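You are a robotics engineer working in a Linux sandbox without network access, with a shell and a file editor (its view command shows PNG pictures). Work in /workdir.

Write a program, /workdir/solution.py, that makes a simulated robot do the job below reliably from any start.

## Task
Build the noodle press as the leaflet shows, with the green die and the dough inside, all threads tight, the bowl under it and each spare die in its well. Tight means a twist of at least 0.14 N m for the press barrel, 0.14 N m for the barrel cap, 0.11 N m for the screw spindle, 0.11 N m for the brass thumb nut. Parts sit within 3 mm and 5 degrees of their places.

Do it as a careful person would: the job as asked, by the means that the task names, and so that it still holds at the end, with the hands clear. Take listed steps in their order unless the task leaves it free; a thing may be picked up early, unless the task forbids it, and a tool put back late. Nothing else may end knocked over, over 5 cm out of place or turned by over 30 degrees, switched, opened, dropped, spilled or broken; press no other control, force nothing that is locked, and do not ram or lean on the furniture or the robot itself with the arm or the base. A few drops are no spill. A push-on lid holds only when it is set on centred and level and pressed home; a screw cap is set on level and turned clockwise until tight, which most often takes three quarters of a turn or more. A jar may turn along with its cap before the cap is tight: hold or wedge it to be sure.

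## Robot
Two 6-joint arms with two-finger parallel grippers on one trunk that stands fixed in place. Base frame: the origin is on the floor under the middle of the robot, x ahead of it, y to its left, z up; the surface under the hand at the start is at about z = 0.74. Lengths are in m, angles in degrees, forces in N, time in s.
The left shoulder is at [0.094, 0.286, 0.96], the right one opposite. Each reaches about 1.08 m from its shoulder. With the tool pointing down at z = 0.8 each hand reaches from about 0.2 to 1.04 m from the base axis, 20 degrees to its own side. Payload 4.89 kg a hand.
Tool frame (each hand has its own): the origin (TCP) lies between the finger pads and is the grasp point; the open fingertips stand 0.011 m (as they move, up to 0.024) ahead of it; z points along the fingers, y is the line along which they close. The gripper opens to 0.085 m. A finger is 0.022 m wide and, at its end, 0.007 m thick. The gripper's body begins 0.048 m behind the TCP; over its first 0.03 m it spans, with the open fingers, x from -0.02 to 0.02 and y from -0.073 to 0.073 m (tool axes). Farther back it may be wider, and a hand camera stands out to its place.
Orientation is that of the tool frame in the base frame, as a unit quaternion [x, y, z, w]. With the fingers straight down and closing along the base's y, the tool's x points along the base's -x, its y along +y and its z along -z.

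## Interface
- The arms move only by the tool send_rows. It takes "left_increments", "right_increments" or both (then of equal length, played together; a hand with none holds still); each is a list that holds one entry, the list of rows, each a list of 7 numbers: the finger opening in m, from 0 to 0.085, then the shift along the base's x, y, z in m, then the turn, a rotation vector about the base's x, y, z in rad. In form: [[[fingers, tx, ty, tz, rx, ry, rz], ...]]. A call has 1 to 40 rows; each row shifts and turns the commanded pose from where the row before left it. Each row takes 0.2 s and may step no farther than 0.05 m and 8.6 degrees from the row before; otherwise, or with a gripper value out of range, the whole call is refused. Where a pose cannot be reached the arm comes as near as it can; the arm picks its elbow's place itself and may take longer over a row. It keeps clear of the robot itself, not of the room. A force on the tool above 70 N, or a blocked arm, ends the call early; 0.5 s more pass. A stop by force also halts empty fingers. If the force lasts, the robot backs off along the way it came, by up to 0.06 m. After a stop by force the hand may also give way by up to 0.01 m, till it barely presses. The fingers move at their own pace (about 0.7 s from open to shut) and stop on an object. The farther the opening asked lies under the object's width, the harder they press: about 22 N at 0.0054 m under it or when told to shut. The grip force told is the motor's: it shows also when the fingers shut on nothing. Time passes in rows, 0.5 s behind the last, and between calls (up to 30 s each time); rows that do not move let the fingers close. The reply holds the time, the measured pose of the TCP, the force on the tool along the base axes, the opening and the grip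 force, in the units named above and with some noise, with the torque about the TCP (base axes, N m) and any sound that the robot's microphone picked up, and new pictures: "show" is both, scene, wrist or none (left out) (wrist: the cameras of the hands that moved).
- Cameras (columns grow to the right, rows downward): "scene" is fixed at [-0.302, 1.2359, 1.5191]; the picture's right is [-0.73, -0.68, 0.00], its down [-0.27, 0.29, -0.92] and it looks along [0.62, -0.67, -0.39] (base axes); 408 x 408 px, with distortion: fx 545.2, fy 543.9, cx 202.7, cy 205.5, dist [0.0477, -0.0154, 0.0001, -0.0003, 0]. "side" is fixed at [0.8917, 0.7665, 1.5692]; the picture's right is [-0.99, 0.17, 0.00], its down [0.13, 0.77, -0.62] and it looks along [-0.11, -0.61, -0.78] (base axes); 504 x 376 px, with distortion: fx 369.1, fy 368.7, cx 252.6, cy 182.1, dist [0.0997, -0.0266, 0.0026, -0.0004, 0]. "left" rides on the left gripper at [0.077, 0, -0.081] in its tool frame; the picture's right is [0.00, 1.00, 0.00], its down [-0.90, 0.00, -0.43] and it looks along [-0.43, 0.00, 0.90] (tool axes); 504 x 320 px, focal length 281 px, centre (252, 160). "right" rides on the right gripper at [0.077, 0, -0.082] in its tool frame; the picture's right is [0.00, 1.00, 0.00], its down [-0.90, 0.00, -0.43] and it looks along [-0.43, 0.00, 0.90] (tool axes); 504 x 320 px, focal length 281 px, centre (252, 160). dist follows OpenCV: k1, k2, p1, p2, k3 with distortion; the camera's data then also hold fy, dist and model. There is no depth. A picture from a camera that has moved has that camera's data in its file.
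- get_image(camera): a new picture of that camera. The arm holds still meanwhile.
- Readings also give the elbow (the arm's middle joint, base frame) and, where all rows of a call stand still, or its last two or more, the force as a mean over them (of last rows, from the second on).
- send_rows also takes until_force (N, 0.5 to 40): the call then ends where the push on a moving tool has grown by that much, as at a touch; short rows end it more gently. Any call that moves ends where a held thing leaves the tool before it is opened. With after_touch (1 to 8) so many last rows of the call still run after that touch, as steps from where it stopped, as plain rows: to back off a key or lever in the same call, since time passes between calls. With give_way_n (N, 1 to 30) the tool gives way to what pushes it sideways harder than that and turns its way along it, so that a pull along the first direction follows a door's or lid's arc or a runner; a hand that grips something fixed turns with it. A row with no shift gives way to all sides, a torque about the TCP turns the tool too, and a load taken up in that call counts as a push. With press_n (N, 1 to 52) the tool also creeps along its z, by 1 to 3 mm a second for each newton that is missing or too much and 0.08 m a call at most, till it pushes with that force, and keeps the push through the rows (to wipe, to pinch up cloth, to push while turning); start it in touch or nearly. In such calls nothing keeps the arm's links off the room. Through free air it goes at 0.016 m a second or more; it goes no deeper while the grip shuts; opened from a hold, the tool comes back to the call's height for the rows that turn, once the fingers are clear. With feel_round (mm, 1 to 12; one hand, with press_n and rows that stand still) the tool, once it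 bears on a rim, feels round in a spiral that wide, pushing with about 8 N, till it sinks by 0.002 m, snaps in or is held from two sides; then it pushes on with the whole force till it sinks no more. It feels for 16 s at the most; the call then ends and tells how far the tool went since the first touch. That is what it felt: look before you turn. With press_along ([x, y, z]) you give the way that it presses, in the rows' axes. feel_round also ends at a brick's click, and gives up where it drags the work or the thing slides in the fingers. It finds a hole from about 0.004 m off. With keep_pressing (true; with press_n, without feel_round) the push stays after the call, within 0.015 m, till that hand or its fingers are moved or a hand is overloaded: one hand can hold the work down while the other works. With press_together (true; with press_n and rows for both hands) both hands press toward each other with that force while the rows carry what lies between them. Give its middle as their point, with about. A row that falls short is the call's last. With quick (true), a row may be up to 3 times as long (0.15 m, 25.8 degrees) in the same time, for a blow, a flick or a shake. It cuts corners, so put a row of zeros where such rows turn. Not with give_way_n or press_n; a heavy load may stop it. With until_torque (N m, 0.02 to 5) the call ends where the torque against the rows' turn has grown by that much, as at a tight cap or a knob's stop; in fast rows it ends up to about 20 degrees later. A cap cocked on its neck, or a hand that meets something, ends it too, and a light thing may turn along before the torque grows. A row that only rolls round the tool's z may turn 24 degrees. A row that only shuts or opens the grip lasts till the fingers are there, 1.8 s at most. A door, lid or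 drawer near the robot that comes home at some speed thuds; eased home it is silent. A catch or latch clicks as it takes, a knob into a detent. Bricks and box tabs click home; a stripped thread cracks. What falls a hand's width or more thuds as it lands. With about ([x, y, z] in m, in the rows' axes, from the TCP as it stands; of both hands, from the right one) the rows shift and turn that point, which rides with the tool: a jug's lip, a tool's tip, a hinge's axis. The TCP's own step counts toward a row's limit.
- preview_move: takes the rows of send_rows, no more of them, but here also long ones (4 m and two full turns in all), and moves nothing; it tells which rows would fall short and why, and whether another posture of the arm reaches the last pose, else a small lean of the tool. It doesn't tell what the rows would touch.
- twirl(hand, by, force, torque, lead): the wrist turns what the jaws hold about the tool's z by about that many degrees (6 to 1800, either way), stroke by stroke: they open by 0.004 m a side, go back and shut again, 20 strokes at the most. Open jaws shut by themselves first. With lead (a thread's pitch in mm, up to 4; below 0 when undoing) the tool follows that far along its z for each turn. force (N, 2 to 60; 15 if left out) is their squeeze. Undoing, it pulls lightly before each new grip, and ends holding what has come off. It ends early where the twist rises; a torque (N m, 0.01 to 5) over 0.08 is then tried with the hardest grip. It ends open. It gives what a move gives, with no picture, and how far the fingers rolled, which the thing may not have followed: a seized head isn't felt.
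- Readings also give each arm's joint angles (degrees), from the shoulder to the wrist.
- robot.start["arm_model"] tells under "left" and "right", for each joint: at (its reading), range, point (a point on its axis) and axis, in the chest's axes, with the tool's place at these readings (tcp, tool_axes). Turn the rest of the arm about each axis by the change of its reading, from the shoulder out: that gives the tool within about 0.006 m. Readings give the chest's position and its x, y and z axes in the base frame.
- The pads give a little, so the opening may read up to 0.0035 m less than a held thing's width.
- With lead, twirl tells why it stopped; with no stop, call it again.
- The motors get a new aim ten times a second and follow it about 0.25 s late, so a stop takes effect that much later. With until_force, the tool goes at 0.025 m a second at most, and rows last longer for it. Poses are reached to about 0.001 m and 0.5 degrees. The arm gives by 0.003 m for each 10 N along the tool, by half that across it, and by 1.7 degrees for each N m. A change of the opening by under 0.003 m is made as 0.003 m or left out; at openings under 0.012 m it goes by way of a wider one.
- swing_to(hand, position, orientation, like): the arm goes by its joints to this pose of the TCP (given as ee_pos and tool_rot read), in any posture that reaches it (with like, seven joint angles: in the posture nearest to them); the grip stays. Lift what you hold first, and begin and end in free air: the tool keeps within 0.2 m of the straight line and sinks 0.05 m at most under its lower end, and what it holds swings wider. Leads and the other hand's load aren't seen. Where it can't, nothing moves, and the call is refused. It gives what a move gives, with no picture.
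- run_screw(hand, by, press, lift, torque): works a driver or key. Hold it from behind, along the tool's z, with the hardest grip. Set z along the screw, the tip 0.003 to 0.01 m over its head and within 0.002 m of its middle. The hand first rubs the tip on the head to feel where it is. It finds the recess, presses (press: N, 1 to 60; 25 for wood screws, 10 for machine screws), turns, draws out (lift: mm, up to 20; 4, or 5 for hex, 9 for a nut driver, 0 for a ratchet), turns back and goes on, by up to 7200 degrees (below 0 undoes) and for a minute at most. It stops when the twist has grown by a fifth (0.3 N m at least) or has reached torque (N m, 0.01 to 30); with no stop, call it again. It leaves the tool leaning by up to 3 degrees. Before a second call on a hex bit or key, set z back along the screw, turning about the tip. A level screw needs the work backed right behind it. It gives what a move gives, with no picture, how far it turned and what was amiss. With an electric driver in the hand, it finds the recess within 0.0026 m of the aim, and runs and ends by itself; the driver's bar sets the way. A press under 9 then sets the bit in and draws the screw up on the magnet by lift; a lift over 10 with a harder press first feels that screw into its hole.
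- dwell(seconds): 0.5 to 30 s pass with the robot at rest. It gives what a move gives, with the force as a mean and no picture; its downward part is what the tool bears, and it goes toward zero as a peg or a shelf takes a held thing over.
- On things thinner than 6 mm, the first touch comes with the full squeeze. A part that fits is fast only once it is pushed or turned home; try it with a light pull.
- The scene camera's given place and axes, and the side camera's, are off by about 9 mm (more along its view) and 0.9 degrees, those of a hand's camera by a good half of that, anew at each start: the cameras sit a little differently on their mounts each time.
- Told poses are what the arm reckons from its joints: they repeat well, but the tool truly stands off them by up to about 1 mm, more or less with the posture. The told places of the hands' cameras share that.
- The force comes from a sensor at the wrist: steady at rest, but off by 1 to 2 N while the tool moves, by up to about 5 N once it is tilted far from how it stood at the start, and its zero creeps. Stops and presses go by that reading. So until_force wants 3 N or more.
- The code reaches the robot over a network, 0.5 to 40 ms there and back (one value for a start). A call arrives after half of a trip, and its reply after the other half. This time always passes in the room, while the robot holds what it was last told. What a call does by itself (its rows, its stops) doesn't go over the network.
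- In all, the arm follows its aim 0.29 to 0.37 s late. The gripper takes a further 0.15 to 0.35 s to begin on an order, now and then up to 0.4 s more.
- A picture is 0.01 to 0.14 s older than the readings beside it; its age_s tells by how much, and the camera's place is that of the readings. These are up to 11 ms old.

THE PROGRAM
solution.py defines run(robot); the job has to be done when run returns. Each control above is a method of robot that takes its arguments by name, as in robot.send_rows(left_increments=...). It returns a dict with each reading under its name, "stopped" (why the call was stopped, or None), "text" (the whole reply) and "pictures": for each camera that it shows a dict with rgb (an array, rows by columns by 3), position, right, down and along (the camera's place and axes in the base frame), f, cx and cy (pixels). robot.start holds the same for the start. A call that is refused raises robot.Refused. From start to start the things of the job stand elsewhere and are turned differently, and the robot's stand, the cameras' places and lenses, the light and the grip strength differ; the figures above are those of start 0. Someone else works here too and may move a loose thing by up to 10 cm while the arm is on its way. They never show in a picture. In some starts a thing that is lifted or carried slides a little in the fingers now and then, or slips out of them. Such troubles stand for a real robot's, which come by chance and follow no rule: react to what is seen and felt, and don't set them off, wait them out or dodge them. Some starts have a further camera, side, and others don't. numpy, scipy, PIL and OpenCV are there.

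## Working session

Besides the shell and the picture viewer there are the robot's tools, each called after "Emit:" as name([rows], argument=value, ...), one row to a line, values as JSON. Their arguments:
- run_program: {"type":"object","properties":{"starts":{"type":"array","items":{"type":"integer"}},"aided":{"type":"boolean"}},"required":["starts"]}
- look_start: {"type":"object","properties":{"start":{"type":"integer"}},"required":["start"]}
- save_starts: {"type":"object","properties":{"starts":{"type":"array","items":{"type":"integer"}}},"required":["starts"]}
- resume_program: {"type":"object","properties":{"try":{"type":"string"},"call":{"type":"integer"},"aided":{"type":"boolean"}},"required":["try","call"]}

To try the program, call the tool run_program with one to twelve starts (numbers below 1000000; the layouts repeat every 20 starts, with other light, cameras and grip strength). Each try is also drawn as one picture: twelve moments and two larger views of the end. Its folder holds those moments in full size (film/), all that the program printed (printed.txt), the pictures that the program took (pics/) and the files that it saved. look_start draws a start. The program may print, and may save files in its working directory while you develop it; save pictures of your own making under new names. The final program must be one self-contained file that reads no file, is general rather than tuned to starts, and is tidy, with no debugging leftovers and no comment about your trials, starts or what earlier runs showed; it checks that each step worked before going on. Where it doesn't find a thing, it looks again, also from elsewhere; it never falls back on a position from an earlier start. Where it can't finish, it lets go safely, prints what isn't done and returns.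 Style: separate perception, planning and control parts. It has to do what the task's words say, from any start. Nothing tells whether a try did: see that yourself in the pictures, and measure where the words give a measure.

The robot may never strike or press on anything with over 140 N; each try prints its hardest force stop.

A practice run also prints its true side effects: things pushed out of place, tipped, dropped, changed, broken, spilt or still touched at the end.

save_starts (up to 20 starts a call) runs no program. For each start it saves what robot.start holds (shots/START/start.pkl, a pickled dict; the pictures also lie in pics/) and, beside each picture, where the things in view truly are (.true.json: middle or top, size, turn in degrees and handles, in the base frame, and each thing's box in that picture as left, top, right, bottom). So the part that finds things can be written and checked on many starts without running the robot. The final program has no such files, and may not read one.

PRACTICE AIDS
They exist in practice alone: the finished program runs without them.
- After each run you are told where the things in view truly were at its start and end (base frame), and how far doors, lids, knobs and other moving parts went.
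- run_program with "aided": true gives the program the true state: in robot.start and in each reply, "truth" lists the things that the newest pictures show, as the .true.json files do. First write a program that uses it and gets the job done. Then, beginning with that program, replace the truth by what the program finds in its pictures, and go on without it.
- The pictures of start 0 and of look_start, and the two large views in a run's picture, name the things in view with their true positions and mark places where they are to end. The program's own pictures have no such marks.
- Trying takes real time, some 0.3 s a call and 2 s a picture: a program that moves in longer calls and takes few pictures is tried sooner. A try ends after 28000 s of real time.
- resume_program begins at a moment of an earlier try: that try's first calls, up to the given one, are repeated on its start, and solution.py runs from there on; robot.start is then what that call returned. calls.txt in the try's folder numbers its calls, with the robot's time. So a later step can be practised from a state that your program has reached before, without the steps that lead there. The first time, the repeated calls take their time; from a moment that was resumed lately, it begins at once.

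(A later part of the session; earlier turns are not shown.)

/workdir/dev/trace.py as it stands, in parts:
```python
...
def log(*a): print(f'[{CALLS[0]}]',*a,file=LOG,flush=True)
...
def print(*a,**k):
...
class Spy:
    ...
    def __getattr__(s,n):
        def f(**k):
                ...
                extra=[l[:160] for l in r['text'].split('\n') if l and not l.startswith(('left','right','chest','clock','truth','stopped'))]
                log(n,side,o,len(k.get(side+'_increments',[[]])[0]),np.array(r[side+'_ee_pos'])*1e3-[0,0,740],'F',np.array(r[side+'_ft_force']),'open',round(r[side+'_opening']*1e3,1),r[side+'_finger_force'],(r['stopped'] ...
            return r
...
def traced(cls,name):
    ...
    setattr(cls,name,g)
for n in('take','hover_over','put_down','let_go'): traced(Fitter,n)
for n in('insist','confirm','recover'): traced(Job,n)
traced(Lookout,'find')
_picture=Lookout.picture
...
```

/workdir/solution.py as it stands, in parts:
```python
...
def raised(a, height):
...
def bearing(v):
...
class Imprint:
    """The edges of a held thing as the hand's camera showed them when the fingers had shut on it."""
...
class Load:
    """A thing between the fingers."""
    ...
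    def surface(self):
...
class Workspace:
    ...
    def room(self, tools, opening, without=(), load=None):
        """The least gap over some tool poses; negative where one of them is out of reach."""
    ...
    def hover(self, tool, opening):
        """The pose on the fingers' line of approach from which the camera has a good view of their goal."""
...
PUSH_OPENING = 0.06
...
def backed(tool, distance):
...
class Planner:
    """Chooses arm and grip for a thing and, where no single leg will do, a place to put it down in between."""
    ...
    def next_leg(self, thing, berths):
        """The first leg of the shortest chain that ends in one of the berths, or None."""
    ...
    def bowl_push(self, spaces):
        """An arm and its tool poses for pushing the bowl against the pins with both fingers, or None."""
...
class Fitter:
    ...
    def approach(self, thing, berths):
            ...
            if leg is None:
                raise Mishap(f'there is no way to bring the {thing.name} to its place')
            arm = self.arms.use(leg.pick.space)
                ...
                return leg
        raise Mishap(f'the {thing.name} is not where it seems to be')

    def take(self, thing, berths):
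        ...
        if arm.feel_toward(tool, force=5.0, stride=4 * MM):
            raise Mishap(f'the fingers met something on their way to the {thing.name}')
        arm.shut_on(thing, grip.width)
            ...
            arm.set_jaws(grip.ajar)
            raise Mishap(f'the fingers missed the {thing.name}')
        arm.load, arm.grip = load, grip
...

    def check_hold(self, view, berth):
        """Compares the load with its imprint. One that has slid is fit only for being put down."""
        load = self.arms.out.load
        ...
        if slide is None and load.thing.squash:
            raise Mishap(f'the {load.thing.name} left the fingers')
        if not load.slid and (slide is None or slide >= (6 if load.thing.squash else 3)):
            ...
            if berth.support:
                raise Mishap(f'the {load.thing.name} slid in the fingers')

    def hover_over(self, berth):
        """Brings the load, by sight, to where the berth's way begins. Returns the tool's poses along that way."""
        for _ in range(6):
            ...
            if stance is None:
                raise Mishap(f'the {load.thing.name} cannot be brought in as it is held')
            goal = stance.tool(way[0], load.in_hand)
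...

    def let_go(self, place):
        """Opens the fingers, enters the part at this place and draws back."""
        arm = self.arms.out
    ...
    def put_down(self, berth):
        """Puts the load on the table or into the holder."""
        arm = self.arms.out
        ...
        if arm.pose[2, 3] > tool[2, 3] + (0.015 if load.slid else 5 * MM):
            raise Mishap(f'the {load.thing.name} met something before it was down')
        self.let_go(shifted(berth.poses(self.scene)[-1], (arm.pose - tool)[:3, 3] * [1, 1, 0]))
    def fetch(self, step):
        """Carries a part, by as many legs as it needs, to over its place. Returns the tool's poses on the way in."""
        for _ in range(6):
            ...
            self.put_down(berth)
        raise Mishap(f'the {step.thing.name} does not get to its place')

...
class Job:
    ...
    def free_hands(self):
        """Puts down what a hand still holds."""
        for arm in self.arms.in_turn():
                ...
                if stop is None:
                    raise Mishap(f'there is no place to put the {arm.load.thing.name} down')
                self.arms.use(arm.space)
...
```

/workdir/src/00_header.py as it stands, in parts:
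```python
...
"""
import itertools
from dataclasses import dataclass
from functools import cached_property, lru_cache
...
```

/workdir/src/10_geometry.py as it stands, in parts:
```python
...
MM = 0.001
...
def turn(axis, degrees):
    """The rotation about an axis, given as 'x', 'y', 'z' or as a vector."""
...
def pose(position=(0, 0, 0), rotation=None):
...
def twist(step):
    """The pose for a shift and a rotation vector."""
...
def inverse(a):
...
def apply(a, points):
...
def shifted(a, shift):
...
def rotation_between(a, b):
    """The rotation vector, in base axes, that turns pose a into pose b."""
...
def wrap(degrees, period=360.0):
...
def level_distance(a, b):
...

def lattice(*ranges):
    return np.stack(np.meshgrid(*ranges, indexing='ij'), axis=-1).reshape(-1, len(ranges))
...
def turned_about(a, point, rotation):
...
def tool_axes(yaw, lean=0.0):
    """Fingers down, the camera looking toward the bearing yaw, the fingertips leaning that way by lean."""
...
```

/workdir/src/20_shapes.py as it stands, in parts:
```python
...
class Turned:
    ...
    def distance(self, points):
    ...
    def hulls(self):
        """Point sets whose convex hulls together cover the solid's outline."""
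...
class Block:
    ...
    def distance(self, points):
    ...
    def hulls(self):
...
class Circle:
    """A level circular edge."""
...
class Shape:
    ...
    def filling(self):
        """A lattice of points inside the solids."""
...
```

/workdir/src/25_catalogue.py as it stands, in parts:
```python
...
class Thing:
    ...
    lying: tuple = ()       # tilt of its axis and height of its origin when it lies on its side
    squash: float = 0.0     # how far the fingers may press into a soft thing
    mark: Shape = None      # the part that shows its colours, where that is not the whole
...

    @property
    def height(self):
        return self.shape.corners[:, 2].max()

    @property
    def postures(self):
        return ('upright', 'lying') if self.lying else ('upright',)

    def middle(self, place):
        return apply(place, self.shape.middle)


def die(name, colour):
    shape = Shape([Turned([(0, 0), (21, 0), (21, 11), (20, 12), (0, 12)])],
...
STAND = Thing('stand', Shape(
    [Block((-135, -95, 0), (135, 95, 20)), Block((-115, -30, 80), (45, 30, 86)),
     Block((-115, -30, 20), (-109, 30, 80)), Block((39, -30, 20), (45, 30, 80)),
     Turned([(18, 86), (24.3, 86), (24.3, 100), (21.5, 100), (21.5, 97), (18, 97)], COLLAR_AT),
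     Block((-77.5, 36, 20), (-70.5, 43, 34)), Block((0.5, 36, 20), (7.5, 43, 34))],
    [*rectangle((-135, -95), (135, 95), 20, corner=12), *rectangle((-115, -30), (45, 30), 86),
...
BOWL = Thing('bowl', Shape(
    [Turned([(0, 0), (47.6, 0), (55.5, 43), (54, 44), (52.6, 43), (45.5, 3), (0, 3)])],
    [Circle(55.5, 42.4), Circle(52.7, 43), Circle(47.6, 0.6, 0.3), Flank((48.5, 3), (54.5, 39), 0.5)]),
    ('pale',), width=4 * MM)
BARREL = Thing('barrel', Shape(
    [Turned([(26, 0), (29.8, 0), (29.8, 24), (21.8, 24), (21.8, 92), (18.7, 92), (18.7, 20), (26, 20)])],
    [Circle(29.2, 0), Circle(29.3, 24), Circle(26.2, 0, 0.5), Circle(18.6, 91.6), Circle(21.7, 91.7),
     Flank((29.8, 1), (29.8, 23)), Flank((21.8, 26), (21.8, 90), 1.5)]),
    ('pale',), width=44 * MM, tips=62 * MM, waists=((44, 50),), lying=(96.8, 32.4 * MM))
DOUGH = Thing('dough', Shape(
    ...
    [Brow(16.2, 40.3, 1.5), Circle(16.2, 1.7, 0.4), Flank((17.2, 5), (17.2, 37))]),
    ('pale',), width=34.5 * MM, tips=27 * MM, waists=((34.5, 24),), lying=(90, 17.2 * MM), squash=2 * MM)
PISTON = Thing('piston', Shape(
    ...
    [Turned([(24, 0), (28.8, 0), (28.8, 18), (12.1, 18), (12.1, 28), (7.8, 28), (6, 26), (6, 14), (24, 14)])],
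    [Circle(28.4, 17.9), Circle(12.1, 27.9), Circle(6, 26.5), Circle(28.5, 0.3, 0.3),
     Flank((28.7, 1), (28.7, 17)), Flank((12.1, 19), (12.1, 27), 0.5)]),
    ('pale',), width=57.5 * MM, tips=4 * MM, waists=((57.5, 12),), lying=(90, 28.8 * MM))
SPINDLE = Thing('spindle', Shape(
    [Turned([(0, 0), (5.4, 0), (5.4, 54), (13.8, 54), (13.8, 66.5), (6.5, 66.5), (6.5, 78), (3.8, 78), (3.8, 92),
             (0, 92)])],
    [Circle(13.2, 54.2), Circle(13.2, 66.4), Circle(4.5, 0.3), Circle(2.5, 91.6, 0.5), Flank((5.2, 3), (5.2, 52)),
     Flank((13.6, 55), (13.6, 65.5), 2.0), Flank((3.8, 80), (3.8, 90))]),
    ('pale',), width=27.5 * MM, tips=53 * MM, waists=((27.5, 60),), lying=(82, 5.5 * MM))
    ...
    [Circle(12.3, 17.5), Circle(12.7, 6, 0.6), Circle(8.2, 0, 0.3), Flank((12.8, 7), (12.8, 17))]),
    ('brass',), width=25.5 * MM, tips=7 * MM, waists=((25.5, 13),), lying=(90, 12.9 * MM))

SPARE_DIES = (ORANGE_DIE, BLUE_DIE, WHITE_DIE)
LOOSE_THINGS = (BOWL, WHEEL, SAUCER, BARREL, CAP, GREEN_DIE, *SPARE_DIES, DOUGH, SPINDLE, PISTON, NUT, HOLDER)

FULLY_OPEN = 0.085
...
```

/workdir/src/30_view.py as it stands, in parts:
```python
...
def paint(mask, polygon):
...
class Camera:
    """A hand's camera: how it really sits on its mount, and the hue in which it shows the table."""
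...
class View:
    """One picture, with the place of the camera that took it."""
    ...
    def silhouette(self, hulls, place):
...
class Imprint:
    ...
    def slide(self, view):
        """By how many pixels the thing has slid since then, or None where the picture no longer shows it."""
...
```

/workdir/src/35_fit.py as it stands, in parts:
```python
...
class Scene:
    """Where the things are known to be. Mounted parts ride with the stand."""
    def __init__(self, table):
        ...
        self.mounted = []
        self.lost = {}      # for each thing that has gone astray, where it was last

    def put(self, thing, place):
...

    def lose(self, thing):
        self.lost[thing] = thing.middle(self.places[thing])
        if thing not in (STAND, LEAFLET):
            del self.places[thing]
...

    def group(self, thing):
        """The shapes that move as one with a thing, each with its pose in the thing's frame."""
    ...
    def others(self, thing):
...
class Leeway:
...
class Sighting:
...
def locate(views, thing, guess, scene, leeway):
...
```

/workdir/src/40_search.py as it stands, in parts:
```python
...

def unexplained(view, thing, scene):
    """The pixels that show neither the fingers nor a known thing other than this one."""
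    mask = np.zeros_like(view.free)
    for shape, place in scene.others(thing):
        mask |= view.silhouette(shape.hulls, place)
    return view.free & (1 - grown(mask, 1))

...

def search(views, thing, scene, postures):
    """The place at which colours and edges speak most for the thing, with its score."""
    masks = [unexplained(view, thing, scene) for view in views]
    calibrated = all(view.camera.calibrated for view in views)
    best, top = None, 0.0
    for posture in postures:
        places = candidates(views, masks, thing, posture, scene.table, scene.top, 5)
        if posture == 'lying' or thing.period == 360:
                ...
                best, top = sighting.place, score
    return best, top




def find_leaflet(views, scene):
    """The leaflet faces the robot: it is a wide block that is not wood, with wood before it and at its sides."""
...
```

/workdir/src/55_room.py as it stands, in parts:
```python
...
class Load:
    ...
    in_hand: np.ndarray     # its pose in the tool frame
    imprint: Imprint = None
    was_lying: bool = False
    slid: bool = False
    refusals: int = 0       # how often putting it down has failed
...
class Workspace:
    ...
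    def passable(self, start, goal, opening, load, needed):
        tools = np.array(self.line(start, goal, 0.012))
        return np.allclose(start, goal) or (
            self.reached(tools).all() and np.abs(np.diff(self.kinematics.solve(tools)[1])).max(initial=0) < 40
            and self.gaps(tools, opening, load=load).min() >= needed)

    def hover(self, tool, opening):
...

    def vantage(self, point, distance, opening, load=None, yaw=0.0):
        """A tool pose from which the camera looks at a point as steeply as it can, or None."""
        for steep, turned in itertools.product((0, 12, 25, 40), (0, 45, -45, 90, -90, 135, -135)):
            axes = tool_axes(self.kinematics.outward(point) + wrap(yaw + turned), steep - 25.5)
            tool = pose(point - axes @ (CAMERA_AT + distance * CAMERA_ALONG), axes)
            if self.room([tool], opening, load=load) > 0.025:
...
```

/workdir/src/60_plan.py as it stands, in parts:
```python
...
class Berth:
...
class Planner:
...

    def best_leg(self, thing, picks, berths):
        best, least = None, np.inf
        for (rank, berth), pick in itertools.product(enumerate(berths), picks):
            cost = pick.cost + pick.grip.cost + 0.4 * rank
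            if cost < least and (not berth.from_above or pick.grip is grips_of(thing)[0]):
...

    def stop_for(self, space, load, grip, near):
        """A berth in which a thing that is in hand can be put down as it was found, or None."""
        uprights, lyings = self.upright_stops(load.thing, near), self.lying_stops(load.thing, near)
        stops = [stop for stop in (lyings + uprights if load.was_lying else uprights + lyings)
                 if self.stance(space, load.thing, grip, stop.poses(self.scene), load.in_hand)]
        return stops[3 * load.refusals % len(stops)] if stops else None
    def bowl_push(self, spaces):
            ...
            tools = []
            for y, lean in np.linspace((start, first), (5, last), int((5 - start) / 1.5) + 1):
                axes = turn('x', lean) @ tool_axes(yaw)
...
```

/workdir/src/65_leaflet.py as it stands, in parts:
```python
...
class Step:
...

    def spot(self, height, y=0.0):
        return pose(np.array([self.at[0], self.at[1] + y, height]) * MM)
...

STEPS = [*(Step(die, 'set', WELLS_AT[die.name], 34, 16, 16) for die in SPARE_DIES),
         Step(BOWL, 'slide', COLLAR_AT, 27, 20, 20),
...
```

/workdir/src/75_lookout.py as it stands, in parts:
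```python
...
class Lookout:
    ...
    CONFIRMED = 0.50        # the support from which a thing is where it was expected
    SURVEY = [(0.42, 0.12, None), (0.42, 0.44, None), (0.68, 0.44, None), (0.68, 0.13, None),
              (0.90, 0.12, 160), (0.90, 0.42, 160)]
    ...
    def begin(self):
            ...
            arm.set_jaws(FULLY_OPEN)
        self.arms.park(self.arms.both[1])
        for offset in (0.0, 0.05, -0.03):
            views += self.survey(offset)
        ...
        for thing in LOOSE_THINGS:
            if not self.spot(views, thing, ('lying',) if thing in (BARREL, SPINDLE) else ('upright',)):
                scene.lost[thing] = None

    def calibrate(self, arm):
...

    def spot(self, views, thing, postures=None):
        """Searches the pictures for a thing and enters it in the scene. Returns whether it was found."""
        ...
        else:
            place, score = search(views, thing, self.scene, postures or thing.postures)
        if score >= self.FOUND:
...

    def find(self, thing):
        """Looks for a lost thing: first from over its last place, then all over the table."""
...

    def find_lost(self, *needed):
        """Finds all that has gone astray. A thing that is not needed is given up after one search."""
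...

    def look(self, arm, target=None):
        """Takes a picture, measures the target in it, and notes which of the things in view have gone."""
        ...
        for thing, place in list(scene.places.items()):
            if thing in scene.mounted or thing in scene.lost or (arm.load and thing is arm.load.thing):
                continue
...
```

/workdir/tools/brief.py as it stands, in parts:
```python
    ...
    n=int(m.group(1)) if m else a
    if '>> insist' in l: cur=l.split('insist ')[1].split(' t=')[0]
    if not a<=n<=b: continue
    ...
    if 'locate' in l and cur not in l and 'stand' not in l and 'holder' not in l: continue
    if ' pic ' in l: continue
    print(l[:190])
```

```bash
cd /workdir && cp -r src /tmp/src_023 && python3 - <<'EOF'
import re
def sub(path,old,new):
    s=open(path).read(); assert s.count(old)==1,(path,old,s.count(old)); open(path,'w').write(s.replace(old,new))

# --- scene
sub('src/35_fit.py',"""        self.lost = {}      # for each thing that has gone astray, where it was last
""","""        self.lost = {}      # for each thing that has gone astray, the points at which to look first
""")
sub('src/35_fit.py',"""    def lose(self, thing):
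        self.lost[thing] = thing.middle(self.places[thing])
""","""    def lose(self, thing, *likely):
        self.lost[thing] = [*likely, thing.middle(self.places[thing])]
""")
# --- routes
sub('src/55_room.py',"""        tools = np.array(self.line(start, goal, 0.012))
        return np.allclose(start, goal) or (
            self.reached(tools).all() and np.abs(np.diff(self.kinematics.solve(tools)[1])).max(initial=0) < 40
            and self.gaps(tools, opening, load=load).min() >= needed)
""","""        \"\"\"Whether the straight way is clear and, once the arm is well within its range, stays there.\"\"\"
        tools = np.array([start, *self.line(start, goal, 0.012)])
        reached, rolls = self.reached(tools), self.kinematics.solve(tools)[1]
        return np.allclose(start, goal) or (
            (reached[:-1] <= reached[1:]).all() and np.abs(np.diff(rolls)).max() < 40
            and self.gaps(tools[1:], opening, load=load).min() >= needed)
""")
sub('src/55_room.py',"""    imprint: Imprint = None
    was_lying: bool = False
""","""    origin: np.ndarray      # its pose before it was taken
    imprint: Imprint
""")
sub('src/55_room.py',"""    def vantage(self, point, distance, opening, load=None, yaw=0.0):
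        \"\"\"A tool pose from which the camera looks at a point as steeply as it can, or None.\"\"\"
        for steep, turned in itertools.product((0, 12, 25, 40), (0, 45, -45, 90, -90, 135, -135)):
            axes = tool_axes(self.kinematics.outward(point) + wrap(yaw + turned), steep - 25.5)
""","""    def vantage(self, point, distance, slant, yaw, opening, load=None):
        \"\"\"A tool pose from which the camera looks down at a point at about that slant and yaw, or None.\"\"\"
        for more, turned in itertools.product((0, 12, 25, -12), (0, 45, -45, 90, -90, 135, -135)):
            axes = tool_axes(self.kinematics.outward(point) + wrap(yaw + turned), slant + more - 25.5)
""")
# --- planner
sub('src/60_plan.py',"""        for (rank, berth), pick in itertools.product(enumerate(berths), picks):
""","""        berths = [berth for berth in berths if self.admits(berth, thing)]
        for (rank, berth), pick in itertools.product(enumerate(berths), picks):
""")
sub('src/60_plan.py',"""    def best_leg(self, thing, picks, berths):
""","""    def loose(self, but):
        return {other: place for other, place in self.scene.places.items()
                if other not in (but, STAND, *self.scene.mounted)}

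    def admits(self, berth, thing):
        \"\"\"Whether the thing passes all loose things on its way into the berth.\"\"\"
        points = np.vstack([apply(place, thing.shape.filling[::5]) for place in berth.poses(self.scene)])
        return all(other.shape.distance(apply(inverse(place), points)).min() > 4 * MM
                   for other, place in self.loose(thing).items() if other is not berth.support)

    def best_leg(self, thing, picks, berths):
""")
sub('src/60_plan.py',"""        stops = [stop for stop in (lyings + uprights if load.was_lying else uprights + lyings)
""","""        stops = [stop for stop in (uprights + lyings if load.origin[2, 2] > 0.5 else lyings + uprights)
""")
sub('src/60_plan.py',"""    def stop_for(self, space, load, grip, near):
""","""    def clearing(self, thing, berths):
        \"\"\"The part that most crowds a thing or its way in, with stops well away from both; or None.\"\"\"
        places = [self.scene.places[thing], berths[0].poses(self.scene)[0]]
        middles = np.array([thing.middle(place) for place in places])
        gaps = {other: other.shape.distance(apply(inverse(place), middles)).min()
                for other, place in self.loose(thing).items() if other.width}
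        if not gaps or min(gaps.values()) > thing.shape.radius + 0.06:
            return None
        other = min(gaps, key=gaps.get)
        near = self.scene.places[other][:3, 3]
        stops = self.lying_stops(other, near) if other in LIE_AT_FIRST else self.upright_stops(other, near)
        return other, [stop for stop in stops if min(level_distance(stop.way[-1], place) for place in places) > 0.16]

    def stop_for(self, space, load, grip, near):
""")
sub('src/60_plan.py',"np.linspace((start, first), (5, last), int((5 - start) / 1.5) + 1)","np.linspace((start, first), (3, last), int((3 - start) / 1.5) + 1)")
sub('src/25_catalogue.py',"""LOOSE_THINGS = (BOWL""","""LIE_AT_FIRST = (BARREL, SPINDLE)
LOOSE_THINGS = (BOWL""")
sub('src/25_catalogue.py',"""    squash: float = 0.0 ""","""    flips: bool = False     # whether it can also rest upside down, and differs then
    squash: float = 0.0 """)
sub('src/25_catalogue.py',"""        return ('upright', 'lying') if self.lying else ('upright',)
""","""        return ('upright',) + ('lying',) * bool(self.lying) + ('flipped',) * self.flips
""")
sub('src/25_catalogue.py',"lying=(96.8, 32.4 * MM))","lying=(96.8, 32.4 * MM), flips=True)")
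sub('src/25_catalogue.py',"lying=(90, 28.8 * MM))","lying=(90, 28.8 * MM), flips=True)")
sub('src/25_catalogue.py',"lying=(90, 12.9 * MM))","lying=(90, 12.9 * MM), flips=True)")
sub('src/25_catalogue.py',"Circle(28.5, 0.3, 0.3),\n","Circle(28.5, 0.3, 0.3), Circle(24, 0, 0.5),\n")
# --- leaflet
s=open('src/65_leaflet.py').read()
a=s.index("    def spot("); b=s.index("STEPS = [")
s=s[:a]+'''    def spot(self, height, y=0.0, yaw=0.0):
        return pose(np.array([self.at[0], self.at[1] + y, height]) * MM, turn('z', yaw))

    def place(self, scene):
        return scene.places[STAND] @ self.spot(self.home)

    @cached_property
    def berths(self):
        if self.fitting == 'slide':
            return [Berth([self.spot(self.entry + 30, -93), self.spot(self.entry, -93), self.spot(self.entry, stop),
                           self.spot(self.home, stop)], STAND) for stop in (-25, -35, -45, -55)]
        lowest = self.touch if self.fitting == 'feed' else self.home
        yaw = -KEY_TURN if self.fitting == 'key' else 0
        return [Berth([self.spot(self.entry), self.spot(lowest, yaw=yaw)], STAND, from_above=True)]


KEY_TURN = 110              # the most that the wheel is turned to find its square
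'''+s[b:]
open('src/65_leaflet.py','w').write(s)
# --- search on the board as well
sub('src/40_search.py',"""def unexplained(view, thing, scene):
    \"\"\"The pixels that show neither the fingers nor a known thing other than this one.\"\"\"
    mask = np.zeros_like(view.free)
    for shape, place in scene.others(thing):
        mask |= view.silhouette(shape.hulls, place)
""","""def unexplained(view, thing, scene, ground=None):
    \"\"\"The pixels that show neither the fingers nor a known thing other than this one and its ground.\"\"\"
    mask = np.zeros_like(view.free)
    for shape, place in scene.others(thing):
        if not (ground and shape is ground.shape):
            mask |= view.silhouette(shape.hulls, place)
""")
sub('src/40_search.py',"""def search(views, thing, scene, postures):
    \"\"\"The place at which colours and edges speak most for the thing, with its score.\"\"\"
    masks = [unexplained(view, thing, scene) for view in views]
""","""def level_of(ground, scene):
    \"\"\"The height of the table or, given the stand, of its board, and the cells of the map that it covers.\"\"\"
    if ground is None:
        return scene.table, scene.top
    corners, region = apply(scene.places[ground], ground.shape.hulls[0]), np.zeros_like(scene.top)
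    paint(region, (corners[:, :2] - MAP_CORNER) / MAP_CELL)
    return corners[:, 2].max(), region


def search(views, thing, scene, postures, ground=None):
    \"\"\"The place at which colours and edges speak most for the thing, with its score.\"\"\"
    masks = [unexplained(view, thing, scene, ground) for view in views]
""")
sub('src/40_search.py',"candidates(views, masks, thing, posture, scene.table, scene.top, 5)","candidates(views, masks, thing, posture, *level_of(ground, scene), 5)")
sub('src/40_search.py',"    return best, top\n\n\n\n\n","    return best, top\n\n\n")
EOF
cat > src/70_arm.py <<'EOF'
# ----------------------------------------------------------------------------
# Control: one arm and its hand
# ----------------------------------------------------------------------------
class Mishap(Exception):
    """A move or a check went wrong. The job looks again and tries anew."""


class Arm:
    """Sends rows to one arm and keeps its commanded pose, which every row builds on."""
    ROWS_PER_CALL = 40
    ROW_DECIMALS = 4        # the robot rounds a row's numbers to this

    def __init__(self, robot, space):
        self.robot, self.space, self.side = robot, space, space.side
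        self.camera = Camera()
        self.load, self.grip = None, None
        self.read(robot.start)
        self.aim, self.jaws = self.pose.copy(), min(self.opening, FULLY_OPEN)
        self.free_force = self.force

    def read(self, reply):
        self.pose = pose(reply[self.side + '_ee_pos'], Rotation.from_quat(reply[self.side + '_tool_rot']).as_matrix())
        self.force, self.torque = np.array(reply[self.side + '_ft_force']), np.array(reply[self.side + '_torque'])
        self.opening, self.squeeze = reply[self.side + '_opening'], reply[self.side + '_finger_force']
        return reply.get('stopped')

    def call(self, control, **arguments):
        try:
            return getattr(self.robot, control)(**arguments)
        except self.robot.Refused as refusal:
            raise Mishap(f'the robot refused: {refusal}') from refusal

    def picture(self):
        picture = self.call('get_image', camera=self.side)['pictures'][self.side]
        return View(picture, self.camera, self.pose, self.opening)

    def rows_to(self, poses):
        """The rows that lead through the poses, each with the commanded pose that it ends in."""
        aim = self.aim
        for target in poses:
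            shift, rotation = target[:3, 3] - aim[:3, 3], rotation_between(aim, target)
            count = int(max(np.linalg.norm(shift) / 0.049, np.linalg.norm(rotation) / np.radians(8.5))) + 1
            step = np.round(np.r_[shift, rotation] / count, self.ROW_DECIMALS)
            for _ in range(count):
                aim = pose(aim[:3, 3] + step[:3], twist(step)[:3, :3] @ aim[:3, :3])
                yield [float(self.jaws), *step.tolist()], aim

    def send(self, poses, **options):
        """Runs through the poses. Returns why the robot stopped early, or None."""
        plan = list(self.rows_to(poses))
        for first in range(0, len(plan), self.ROWS_PER_CALL):
            rows, aims = zip(*plan[first:first + self.ROWS_PER_CALL])
            stopped = self.read(self.call('send_rows', **{self.side + '_increments': [list(rows)]}, **options))
            self.aim = self.pose.copy() if stopped or 'press_n' in options else aims[-1]
            if stopped:
                return stopped
        return None

    def carry(self, poses, **options):
        """Like send, but minds the load. A soft one may lose touch for a moment and still be held."""
        for _ in range(4):
            stopped = self.send(poses, **options)
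            alarm = bool(stopped) and 'left the tool' in stopped
            if self.load and (alarm or not self.load.thing.squash) and not self.holds(self.load, self.grip):
                raise Mishap(f'the {self.load.thing.name} left the fingers')
            if not alarm:
                return stopped
            poses = poses[int(np.argmin([np.linalg.norm((tool - self.pose) * [1, 1, 1, 5]) for tool in poses])):]
        raise Mishap(f'the {self.side} hand keeps losing touch')

    def holds(self, load, grip):
        """Whether the fingers are on the load. Of a soft one only a picture tells that."""
        if load.thing.squash:
            return load.imprint.slide(self.picture()) is not None
        return abs(self.opening - grip.width) < 2.4 * MM and self.squeeze > 3

    def follow(self, poses, within=2 * MM):
        """Runs through free air and comes to rest at the last pose. What is missing then is made up for."""
        goal = poses[-1]
        for _ in range(3):
            stopped = self.carry([*poses, goal])
            self.aim, self.free_force, poses = self.pose.copy(), self.force, [goal]
            if stopped or np.linalg.norm(self.force) > 12:
                raise Mishap(f'the {self.side} arm met something' + (f': {stopped}' if stopped else ''))
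            if separation(self.pose, goal) < within:
                return
        if separation(self.pose, goal) > 4 * MM:
            raise Mishap(f'the {self.side} arm fell short')

    def glide(self, goal, stride=0.015, within=2 * MM):
        self.follow(self.space.line(self.aim, goal, stride), within)

    def travel(self, goal):
        """Goes to the goal by a way that is clear of all known things. A load goes the last bit by feel."""
        width = self.grip.width if self.load else max(self.opening, self.jaws)
        route = self.space.route(self.aim, goal, width, self.load)
        if route is None:
            raise Mishap(f'the {self.side} arm has no clear way')
        far = [tool for tool in route if not self.load or separation(tool, goal) > 0.02]
        if len(far) < len(route):
            if far:
                self.follow(far, within=0.01)
            if self.probe(route[len(far):], 8.0):
                raise Mishap(f'the {self.load.thing.name} met something on its way')
        self.follow(far if len(far) == len(route) > 0 else [goal])

    def probe(self, poses, force):
        """Runs slowly through the poses until the tool touches something. Returns whether it did."""
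        return self.carry(poses, until_force=force) is not None

    def feel_toward(self, goal, force=3.0, stride=1.5 * MM):
        return self.probe(self.space.line(self.aim, goal, stride), force)

    def feel_round(self, force, millimetres):
        """Presses down and circles on a rim until the load sinks in."""
        self.carry([self.aim] * 3, press_n=force, feel_round=millimetres, press_along=[0, 0, -1])

    def press(self, force, degrees=0.0):
        """Presses down while turning, and gives way to the side as the last reading asks."""
        sideways = np.clip((self.force - self.free_force) * [1, 1, 0] * 0.12 * MM, -0.6 * MM, 0.6 * MM)
        goal = shifted(turned_about(self.aim, self.aim[:3, 3], turn('z', degrees)), sideways)
        self.carry([goal] * 4, press_n=force)

    def set_jaws(self, opening):
        self.jaws = min(opening, FULLY_OPEN)
        if self.send([self.aim] * 5):
            self.send([self.aim] * 5)

    def shut_on(self, thing, width):
        """Grips firmly or, a soft thing, by a last small step that keeps the fingers from striking it."""
        for opening in (width - thing.squash + 3.3 * MM, width - thing.squash) if thing.squash else (0.0,):
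            self.set_jaws(opening)

    def release(self, opening):
        self.load, self.grip = None, None
        self.set_jaws(opening)

    def twirl(self, degrees, pitch, **options):
        """Turns what is between the fingers. Returns how far they rolled and why they stopped."""
        reply = self.call('twirl', hand=self.side, by=int(degrees), force=20, lead=float(np.sign(degrees) * pitch),
                          **options)
        stopped = self.read(reply)
        self.aim, self.jaws = self.pose.copy(), min(self.opening, FULLY_OPEN)
        return abs(reply['fingers rolled']), stopped or ''


class Arms:
    """Both arms. One of them is out over the table at a time; the other waits at its side."""

    def __init__(self, robot, scene):
        chest = np.array(robot.start['chest position'])
        self.both = [Arm(robot, Workspace(side, Kinematics(robot.start['arm_model'][side], chest), scene))
                     for side in ('left', 'right')]
        self.scene, self.out = scene, self.both[1]

    def park(self, arm):
        arm.travel(pose([0.35, 0.55 * arm.space.sign, self.scene.table + 0.3], tool_axes(0)))

    def use(self, space):
        """Hands over to the arm of that workspace."""
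        if self.out.space is not space:
            self.park(self.out)
        self.out = next(arm for arm in self.both if arm.space is space)
        return self.out

    def in_turn(self):
        """Both arms, the one that is out first."""
        return sorted(self.both, key=lambda arm: arm is not self.out)


EOF
python3 - <<'EOF'
def sub(path,old,new):
    s=open(path).read(); assert s.count(old)==1,(path,old,s.count(old)); open(path,'w').write(s.replace(old,new))
sub('/workdir/src/10_geometry.py','''def lattice(''','''def separation(a, b):
    """How far apart two poses are, with a degree counted as a millimetre."""
    return max(np.linalg.norm(a[:3, 3] - b[:3, 3]), np.degrees(np.linalg.norm(rotation_between(a, b))) * MM)


def lattice(''')
EOF
```

```text
(no output)
```

```bash
cd /workdir && python3 - <<'EOF'
def sub(path,old,new):
    s=open(path).read(); assert s.count(old)==1,(path,old,s.count(old)); open(path,'w').write(s.replace(old,new))
sub('src/70_arm.py',"""        far = [tool for tool in route if not self.load or separation(tool, goal) > 0.02]
        if len(far) < len(route):
            if far:
                self.follow(far, within=0.01)
            if self.probe(route[len(far):], 8.0):
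                raise Mishap(f'the {self.load.thing.name} met something on its way')
        self.follow(far if len(far) == len(route) > 0 else [goal])
""","""        if self.load and len(route) > 2:
            self.follow(route[:-2], within=0.01)
            if self.probe(route[-2:], 8.0):
                raise Mishap(f'the {self.load.thing.name} met something on its way')
            route = []
        self.follow(route or [goal])
""")
p='src/75_lookout.py'
sub(p,"""        self.arms.park(self.arms.both[1])
""","""        self.arms.use(self.arms.both[0].space)
""")
sub(p,"""            if not self.spot(views, thing, ('lying',) if thing in (BARREL, SPINDLE) else ('upright',)):
                scene.lost[thing] = None
""","""            if not self.spot(views, thing, ('lying' if thing in LIE_AT_FIRST else 'upright',)):
                scene.lost[thing] = []
""")
sub(p,"""    def spot(self, views, thing, postures=None):""","""    def spot(self, views, thing, postures=None, ground=None):""")
sub(p,"postures or thing.postures)","postures or thing.postures, ground)")
s=open(p).read(); a=s.index("    def find(self, thing):"); b=s.index("    def find_lost(")
s=s[:a]+'''    def face(self, point, distance, slant, yaw):
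        """Brings a camera to look at a point. Returns its arm, or None where neither can."""
        for arm in self.arms.in_turn():
            tool = arm.space.vantage(point, distance, slant, yaw, arm.opening, arm.load)
            if tool is not None:
                self.arms.use(arm.space).travel(tool)
                return arm
        return None

    def views_of(self, point, distance, slant, yaws):
        point = np.array([*point[:2], self.scene.table])
        return [self.picture(arm) for yaw in yaws if (arm := self.face(point, distance, slant, yaw))]

    def find(self, thing):
        """Looks for a lost thing: first where it has been, then all over the table and on the stand's board."""
        scene, views = self.scene, []
        for yaw, point in itertools.product((0, 120), scene.lost[thing]):
            views += self.views_of(point, 0.36, 0, [yaw])
            if views and self.spot(views, thing):
                break
        for offset in (0.0, 0.05):
            if thing in scene.lost:
                views += self.survey(offset)
                for other in list(scene.lost):
                    self.spot(views, other)
            if thing in scene.lost and thing.width:
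                self.spot(views, thing, ground=STAND)
        if thing in scene.lost:
            return False
        if thing.flips and (close := self.views_of(thing.middle(scene.places[thing]), 0.17, 30, (0, 120))):
            self.spot(close, thing, ground=scene.ground_of(thing))
        return True

'''+s[b:]
s=s.rstrip('\n')+'''

    def sees_home(self, step):
        """Measures from up to three sides whether a part is in its place. If not, notes where it is instead."""
        scene, thing = self.scene, step.thing
        rotation, best = scene.places[thing][:3, :3] if thing.period else None, Sighting(None, 0.0, 0.0)
        for yaw in (None, 0, 120, -120):
            arm = self.arms.out if yaw is None else self.face(thing.middle(step.place(scene)), 0.19, 20, yaw)
            view = arm and self.look(arm, STAND, thing)
            if STAND in scene.lost:
                self.find_lost()
            elif view:
                home = pose(step.place(scene)[:3, 3], rotation)
                sighting = locate([view], thing, home, scene, step.leeway)
                if sighting.support > self.SEEN_HOME and sighting.seen > 0.25 and step.accepts(home, sighting.place):
                    scene.put(thing, home)
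                    return True
                best = max(best, sighting, key=lambda s: s.support * min(s.seen, 0.4))
        if best.support > self.CONFIRMED:
            scene.put(thing, best.place)
        else:
            scene.lose(thing)
        return False


'''
open(p,'w').write(s)
sub(p,"""    SURVEY =""","""    SEEN_HOME = 0.42        # the same for a part in its place, which the press half hides
    SURVEY =""")
sub(p,"""    def look(self, arm, target=None):""","""    def look(self, arm, target=None, doubtful=None):""")
sub(p,"""            if thing in scene.mounted or thing in scene.lost or (arm.load and thing is arm.load.thing):""","""            if thing in (*scene.mounted, *scene.lost, doubtful, arm.load and arm.load.thing):""")
sub('src/35_fit.py',"""    def group(self, thing):""","""    def ground_of(self, thing):
        \"\"\"The stand for a thing that rests on its board, None for one on the table.\"\"\"
        return STAND if apply(self.places[thing], thing.shape.corners)[:, 2].min() > self.table + 0.01 else None

    def group(self, thing):""")
sub('src/65_leaflet.py',"""    @cached_property
    def berths""","""    @property
    def leeway(self):
        \"\"\"How the part can be off its place after it has been fitted.\"\"\"
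        if self.touch == self.home:
            return Leeway(0.02 if self.fitting == 'slide' else 5 * MM)
        return Leeway(1 * MM, 6.0 * bool(self.thing.period), lift=0.012)

    def accepts(self, home, place):
        too_high = max(4.5, (self.touch - self.home) / 2) * MM
        return level_distance(home, place) < 2.6 * MM and abs(place[2, 3] - home[2, 3]) < too_high

    @cached_property
    def berths""")
EOF
cat > src/80_fitter.py <<'EOF'
# ----------------------------------------------------------------------------
# Control: taking parts, carrying them and putting them down
# ----------------------------------------------------------------------------
class Carrier:
    def __init__(self, arms, scene, planner, lookout):
        self.arms, self.scene, self.planner, self.lookout = arms, scene, planner, lookout

    def approach(self, thing, berths):
        """Hovers over the thing until it is seen where the plan has it. Returns the leg, or None if there is none."""
        for _ in range(5):
            if thing not in self.scene.places:
                self.scene.lost.setdefault(thing, [])
            self.lookout.find_lost(thing)
            leg, expected = self.planner.next_leg(thing, berths), self.scene.places[thing]
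            if leg is None:
                return None
            arm = self.arms.use(leg.pick.space)
            arm.jaws = leg.pick.grip.ajar
            arm.travel(arm.space.hover(leg.pick.tool(expected), arm.jaws))
            self.lookout.look(arm, thing)
            if not self.scene.lost and level_distance(expected, self.scene.places[thing]) < 3.5 * MM:
                return leg
        raise Mishap(f'the {thing.name} is not where it seems to be')

    def take(self, thing, leg, pitch=0.0):
        """Grips the thing and lifts it a little. Given a pitch, it first undoes the thread on which the thing sits."""
        arm, grip, place = self.arms.out, leg.pick.grip, self.scene.places[thing]
        tool = leg.pick.tool(place)
        arm.glide(backed(tool, min(0.03, np.linalg.norm(arm.aim[:3, 3] - tool[:3, 3]))), within=1 * MM)
        if arm.feel_toward(tool, force=5.0, stride=4 * MM):
            raise Mishap(f'the fingers met something on their way to the {thing.name}')
        in_hand = shifted(inverse(grip.tool), (inverse(arm.pose) @ tool)[:3, 3] * [1, 0, 1])
        for _ in range(3 if pitch else 0):
            if 'off' in arm.twirl(-1080, pitch)[1]:
                break
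        arm.shut_on(thing, grip.width)
        load = Load(thing, in_hand, place, Imprint(self.lookout.picture(arm), thing, arm.pose @ in_hand))
        if not thing.squash and not arm.holds(load, grip):
            arm.set_jaws(grip.ajar)
            raise Mishap(f'the fingers missed the {thing.name}')
        arm.load, arm.grip = load, grip
        if arm.feel_toward(raised(arm.aim, 0.02), force=7.0, stride=5 * MM):
            arm.glide(tool)
            self.let_go(place)
            raise Mishap(f'the {thing.name} is stuck')

    def check_hold(self, view, berth):
        """Compares the load with its imprint. One that has slid is fit only for being put down."""
        load = self.arms.out.load
        slide = load.imprint.slide(view)
        if slide is None and load.thing.squash:
            raise Mishap(f'the {load.thing.name} left the fingers')
        if not load.slid and (slide is None or slide >= (6 if load.thing.squash else 3)):
            load.slid = True
            if berth.support:
                raise Mishap(f'the {load.thing.name} slid in the fingers')

    def hover_over(self, berth):
        """Brings the load, by sight, to where the berth's way begins. Returns the tool's poses along that way."""
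        arm = self.arms.out
        for _ in range(6):
            self.lookout.find_lost()
            load, way = self.arms.use(arm.space).load, berth.poses(self.scene)
            stance = self.planner.stance(arm.space, load.thing, arm.grip, way, load.in_hand, arm.aim)
            if stance is None or not self.planner.admits(berth, load.thing):
                raise Mishap(f'the {load.thing.name} cannot be brought in as it is held')
            goal = stance.tool(way[0], load.in_hand)
            if separation(goal, arm.aim) < 0.01:
                arm.glide(goal)
            else:
                arm.travel(goal)
            self.check_hold(self.lookout.look(arm, berth.support), berth)
            if not self.scene.lost:
                tools = [stance.tool(place, load.in_hand) for place in berth.poses(self.scene)]
                if separation(tools[0], goal) < 2.5 * MM:
                    arm.glide(tools[0], within=0.8 * MM)
                    return tools
        raise Mishap(f'the {arm.load.thing.name} could not be lined up')

    def let_go(self, place):
        """Opens the fingers, enters the part at this place and draws back."""
        arm = self.arms.out
        self.scene.put(arm.load.thing, place)
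        arm.release(arm.grip.ajar)
        self.draw_back()

    def draw_back(self):
        arm = self.arms.out
        arm.glide(arm.space.hover(arm.aim, arm.jaws))

    def put_down(self, berth):
        """Puts the load on the table or into the holder."""
        arm = self.arms.out
        arm.load.refusals += 1
        load, tool = arm.load, self.hover_over(berth)[-1]
        lowest = tool[2, 3] - (0.01 if load.slid else 0.0 if load.thing.squash else 3 * MM)
        arm.feel_toward(raised(tool, lowest - tool[2, 3]))
        if berth.support and arm.pose[2, 3] > tool[2, 3] + 0.015:
            arm.feel_round(5, 4)
            arm.feel_toward(raised(arm.aim, lowest - arm.aim[2, 3]))
        if arm.pose[2, 3] > tool[2, 3] + (0.015 if load.slid else 5 * MM):
            raise Mishap(f'the {load.thing.name} met something before it was down')
        self.let_go(shifted(berth.poses(self.scene)[-1], (arm.pose - tool)[:3, 3] * [1, 1, 0]))

    def make_room(self, thing, berths):
        """Takes away the part that most crowds the thing or its way in."""
        other, stops = self.planner.clearing(thing, berths) or (None, None)
        leg = stops and self.approach(other, stops)
        if not leg:
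            raise Mishap(f'there is no way to bring the {thing.name} to its place')
        self.take(other, leg)
        self.put_down(leg.berth)

    def fetch(self, step):
        """Carries a part, by as many legs as it needs, to over its place. Returns the tool's poses on the way in."""
        for _ in range(6):
            leg = self.approach(step.thing, step.berths)
            if leg is None:
                self.make_room(step.thing, step.berths)
                continue
            self.take(step.thing, leg, step.pitch * step.is_near_home(self.scene))
            if leg.berth in step.berths:
                return self.hover_over(leg.berth)
            self.put_down(leg.berth)
        raise Mishap(f'the {step.thing.name} does not get to its place')

    def free_hands(self):
        """Puts down what a hand still holds."""
        for arm in self.arms.in_turn():
            if arm.load:
                self.lookout.find_lost()
                self.arms.use(arm.space)
                stop = self.planner.stop_for(arm.space, arm.load, arm.grip, arm.pose[:3, 3])
                if stop is None:
                    raise Mishap(f'there is no place to put the {arm.load.thing.name} down')
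                self.put_down(stop)

    def recover(self):
        """Notes a part that has left the fingers, and draws the hand out of where it got stuck."""
        for arm in self.arms.both:
            if arm.load and not arm.holds(arm.load, arm.grip):
                load = arm.load
                self.scene.put(load.thing, arm.pose @ load.in_hand)
                arm.release(arm.grip.ajar)
                if not any(step.thing is load.thing and step.is_near_home(self.scene) for step in STEPS):
                    self.scene.lose(load.thing, load.origin[:3, 3])
        arm = self.arms.out
        if arm.space.room([arm.aim], arm.opening, load=arm.load) < 8 * MM:
            away = raised(arm.aim, 0.02) if arm.load else arm.space.hover(arm.aim, arm.jaws)
            arm.feel_toward(away, force=7.0, stride=5 * MM)

    def lay_down(self):
        """Lowers what a hand still holds until it rests on whatever is under it, and lets go."""
        for arm in self.arms.in_turn():
            if arm.load:
                self.arms.out = arm
                lowest = apply(arm.pose, arm.load.surface())[:, 2].min()
                arm.feel_toward(raised(arm.aim, self.scene.table - lowest), stride=4 * MM)
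                self.let_go(arm.pose @ arm.load.in_hand)


EOF
cat > src/85_fitting.py <<'EOF'
# ----------------------------------------------------------------------------
# Control: the ways in which a part goes home
# ----------------------------------------------------------------------------
class Fitter(Carrier):
    TORQUE = 0.26           # with room to spare over the twist that counts as tight

    def __init__(self, arms, scene, planner, lookout):
        super().__init__(arms, scene, planner, lookout)
        self.tight = set()

    def foot(self):
        """The height of the load's foot over the table, in millimetres."""
        arm = self.arms.out
        return ((arm.pose @ arm.load.in_hand)[2, 3] - self.scene.table) / MM

    def lower_to(self, height, force=3.0):
        """Lowers the load until its foot is at that height or touches. Returns whether it touched."""
        arm = self.arms.out
        return arm.feel_toward(raised(arm.aim, (height - self.foot()) * MM), force)

    def set(self, step):
        """Sets a die into its recess."""
        self.fetch(step)
        if self.lower_to(step.home - 4) and self.foot() > step.home + 1.6:
            self.arms.out.feel_round(6, 4)
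        if abs(self.foot() - step.home) > 2.6:
            raise Mishap(f'the {step.thing.name} does not go in')
        self.let_go(step.place(self.scene))

    def feed(self, step):
        """Lowers a part into the barrel as far as the fingers allow, sees that it is in, and lets it go."""
        self.fetch(step)
        arm, aimed_at = self.arms.out, step.place(self.scene)
        if self.lower_to(step.touch) and not step.thing.squash:
            arm.feel_round(5, 3)
            self.lower_to(step.touch)
        self.lookout.look(arm, STAND)
        if (self.foot() > step.touch + 7 or STAND in self.scene.lost
                or level_distance(aimed_at, step.place(self.scene)) > 4 * MM):
            raise Mishap(f'the {step.thing.name} does not go in')
        self.let_go(step.place(self.scene))

    def key(self, step):
        """Lowers the wheel on to the square and turns it clockwise. It sinks as the corners come into line."""
        self.fetch(step)
        arm = self.arms.out
        self.lower_to(step.home - 3)
        if self.foot() > step.touch + 8:
            arm.feel_round(4, 3)
            self.lower_to(step.home - 3)
        heights = [self.foot()]
        for _ in range(KEY_TURN // 5):
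            sunk = max(step.touch, *heights) - self.foot()
            if sunk > 2.6 or abs(arm.torque[2]) > 0.12 or (sunk > 1.2 and self.foot() > min(heights[-2:]) - 0.2):
                if self.push_home(step):
                    wheel = arm.pose @ arm.load.in_hand
                    return self.let_go(pose(step.place(self.scene)[:3, 3], turn('z', bearing(wheel[:3, 0]))))
                if abs(arm.torque[2]) > 0.12:
                    break
            heights.append(self.foot())
            arm.press(3, -5)
        raise Mishap('the wheel does not go on to its square')

    def push_home(self, step):
        """Pushes harder and harder, giving way to the side. Returns whether the load is down in its place."""
        for force in (5, 8, 11, 13):
            self.arms.out.press(force)
            if self.foot() < step.home + 2.5:
                return True
        return False

    def screw(self, step):
        """Sets a part on its thread and turns it until it is tight."""
        self.tight.discard(step.thing)
        self.fetch(step)
        arm = self.arms.out
        self.lower_to(step.touch - 4)
        if self.foot() > step.touch + 2.2:
            arm.feel_round(5, 3)
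        if abs(self.foot() - step.touch) > 3.5:
            raise Mishap(f'the {step.thing.name} does not sit on its thread')
        needed, turned, stopped = (step.touch - step.home) / step.pitch * 360, 0.0, ''
        arm.load, arm.grip = None, None
        self.scene.put(step.thing, step.place(self.scene))
        while 'twist' not in stopped and turned < needed + 700:
            rolled, stopped = arm.twirl(np.clip(needed + 300 - turned, 360, 1800), step.pitch, torque=self.TORQUE)
            turned += max(rolled, 60)
        if 'twist' in stopped and turned > 0.7 * needed:
            self.tight.add(step.thing)
        self.draw_back()

    def slide(self, step):
        """Brings the bowl in under the bridge, sets it down and pushes it against the pins."""
        if not step.is_near_home(self.scene):
            _, before, under, down = self.fetch(step)
            arm = self.arms.out
            if arm.feel_toward(before, 4.0, 4 * MM) or arm.feel_toward(under, 4.0, 4 * MM):
                raise Mishap('the bowl met something on its way in')
            arm.feel_toward(raised(down, -3 * MM))
            self.let_go(pose([*(arm.pose @ arm.load.in_hand)[:2, 3], step.place(self.scene)[2, 3]]))
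        push = self.planner.bowl_push([arm.space for arm in self.arms.in_turn()])
        if push is None:
            raise Mishap('there is no room to push the bowl home')
        arm, tools = self.arms.use(push[0]), push[1]
        arm.jaws = PUSH_OPENING
        arm.travel(raised(tools[0], 0.03))
        if arm.feel_toward(tools[0], 5.0, 4 * MM):
            raise Mishap('the fingers met something behind the bowl')
        arm.probe(tools, 6.0)
        self.scene.put(BOWL, step.place(self.scene))
        reached = int(np.argmin([separation(tool, arm.aim) for tool in tools]))
        arm.follow(tools[max(reached - 6, 0):reached][::-1] or tools[:1])
        self.draw_back()


EOF
cat > src/90_job.py <<'EOF'
# ----------------------------------------------------------------------------
# The job: every step is done, checked, and tried anew if it went wrong
# ----------------------------------------------------------------------------
class Job:
    TABLE = 0.74
    ATTEMPTS = 8

    def __init__(self, robot):
        self.scene = Scene(self.TABLE)
        self.arms = Arms(robot, self.scene)
        self.lookout = Lookout(self.arms, self.scene)
        planner = Planner(self.scene, [arm.space for arm in self.arms.both])
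        self.fitter = Fitter(self.arms, self.scene, planner, self.lookout)

    def build(self):
        """Follows the leaflet, then checks once more the parts that nothing holds in their places."""
        self.insist(self.lookout.begin)
        for step in STEPS:
            self.insist(self.do, step)
        for step in STEPS:
            if step.thing in (*SPARE_DIES, BOWL):
                self.scene.mounted.remove(step.thing)
                self.insist(self.do, step)

    def insist(self, action, *arguments):
        for _ in range(self.ATTEMPTS):
            try:
                self.fitter.free_hands()
                return action(*arguments)
            except Mishap as mishap:
                print(f'Trouble: {mishap}')
                with contextlib.suppress(Mishap):
                    self.fitter.recover()
        raise Mishap('the trouble persists')

    def do(self, step):
        """Fits a part, unless it is in its place already."""
        if not (step.is_near_home(self.scene) and self.is_done(step)):
            getattr(self.fitter, step.fitting)(step)
            if not self.is_done(step):
                raise Mishap(f'the {step.thing.name} is not fast in its place')
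        self.scene.mounted.append(step.thing)

    def is_done(self, step):
        return self.lookout.sees_home(step) and (not step.pitch or step.thing in self.fitter.tight)

    def finish(self):
        """Leaves both hands empty and clear of the press."""
        for action in (self.fitter.free_hands, self.fitter.lay_down, lambda: self.arms.park(self.arms.out)):
            with contextlib.suppress(Mishap):
                action()


def run(robot):
    job = Job(robot)
    try:
        job.build()
    except Mishap as mishap:
        print(f'Giving up: {mishap}')
    job.finish()
    undone = [step.thing.name for step in STEPS if step.thing not in job.scene.mounted]
    print('Not done: ' + ', '.join(undone) if undone else 'The noodle press is built.')
EOF
python3 - <<'EOF'
def sub(path,old,new):
    s=open(path).read(); assert s.count(old)==1,(path,old,s.count(old)); open(path,'w').write(s.replace(old,new))
sub('src/00_header.py',"import itertools\n","import contextlib\nimport itertools\n")
sub('src/65_leaflet.py',"""    @property
    def leeway""","""    def is_near_home(self, scene):
        \"\"\"Whether the part is over its place or, if it slides in, on the board in line with it.\"\"\"
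        if self.thing not in scene.places:
            return False
        x, y, z = (inverse(self.place(scene)) @ scene.places[self.thing])[:3, 3] / MM
        if self.fitting == 'slide':
            return abs(x) < 12 and -70 < y < 5 and abs(z) < 10
        return np.hypot(x, y) < 6 and -5 < z < self.entry - self.home + 5

    @property
    def leeway""")
sub('src/25_catalogue.py',"squash=2 * MM","squash=2.8 * MM")
t=open('dev/trace.py').read()
t=t.replace("for n in('take','hover_over','put_down','let_go'): traced(Fitter,n)\nfor n in('insist','confirm','recover'): traced(Job,n)\ntraced(Lookout,'find')",
"""for n in('take','hover_over','put_down','let_go','recover','make_room'): traced(Carrier,n)
traced(Job,'do'); traced(Lookout,'find'); traced(Lookout,'sees_home')
_follow=Arm.follow
def follow(self,poses,within=2*MM):
    c=CALLS[0]; _follow(self,poses,within); e=(self.pose-poses[-1])[:3,3]*1e3
    log('   miss',e,f'{np.degrees(np.linalg.norm(rotation_between(self.pose,poses[-1]))):.1f}° n{CALLS[0]-c}')
Arm.follow=follow""")
t=t.replace("""'F',np.array(r[side+'_ft_force']),""","""'F',np.array(r[side+'_ft_force']),*(['T',r[side+'_torque'][2]] if 'press_n' in k else []),""")
open('dev/trace.py','w').write(t)
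b=open('tools/brief.py').read()
b=b.replace("if '>> insist' in l: cur=l.split('insist ')[1].split(' t=')[0]","if '>> do ' in l: cur=l.split('>> do ')[1].split(' t=')[0]").replace("    if ' pic ' in l: continue","    if ' pic ' in l or ' miss ' in l: continue")
open('tools/brief.py','w').write(b)
EOF
python3 build.py dev/trace.py && python3 -c "import solution" && rm -f log.txt && python3 -m pyflakes solution.py 2>/dev/null | head
```

```text
(no output)
```

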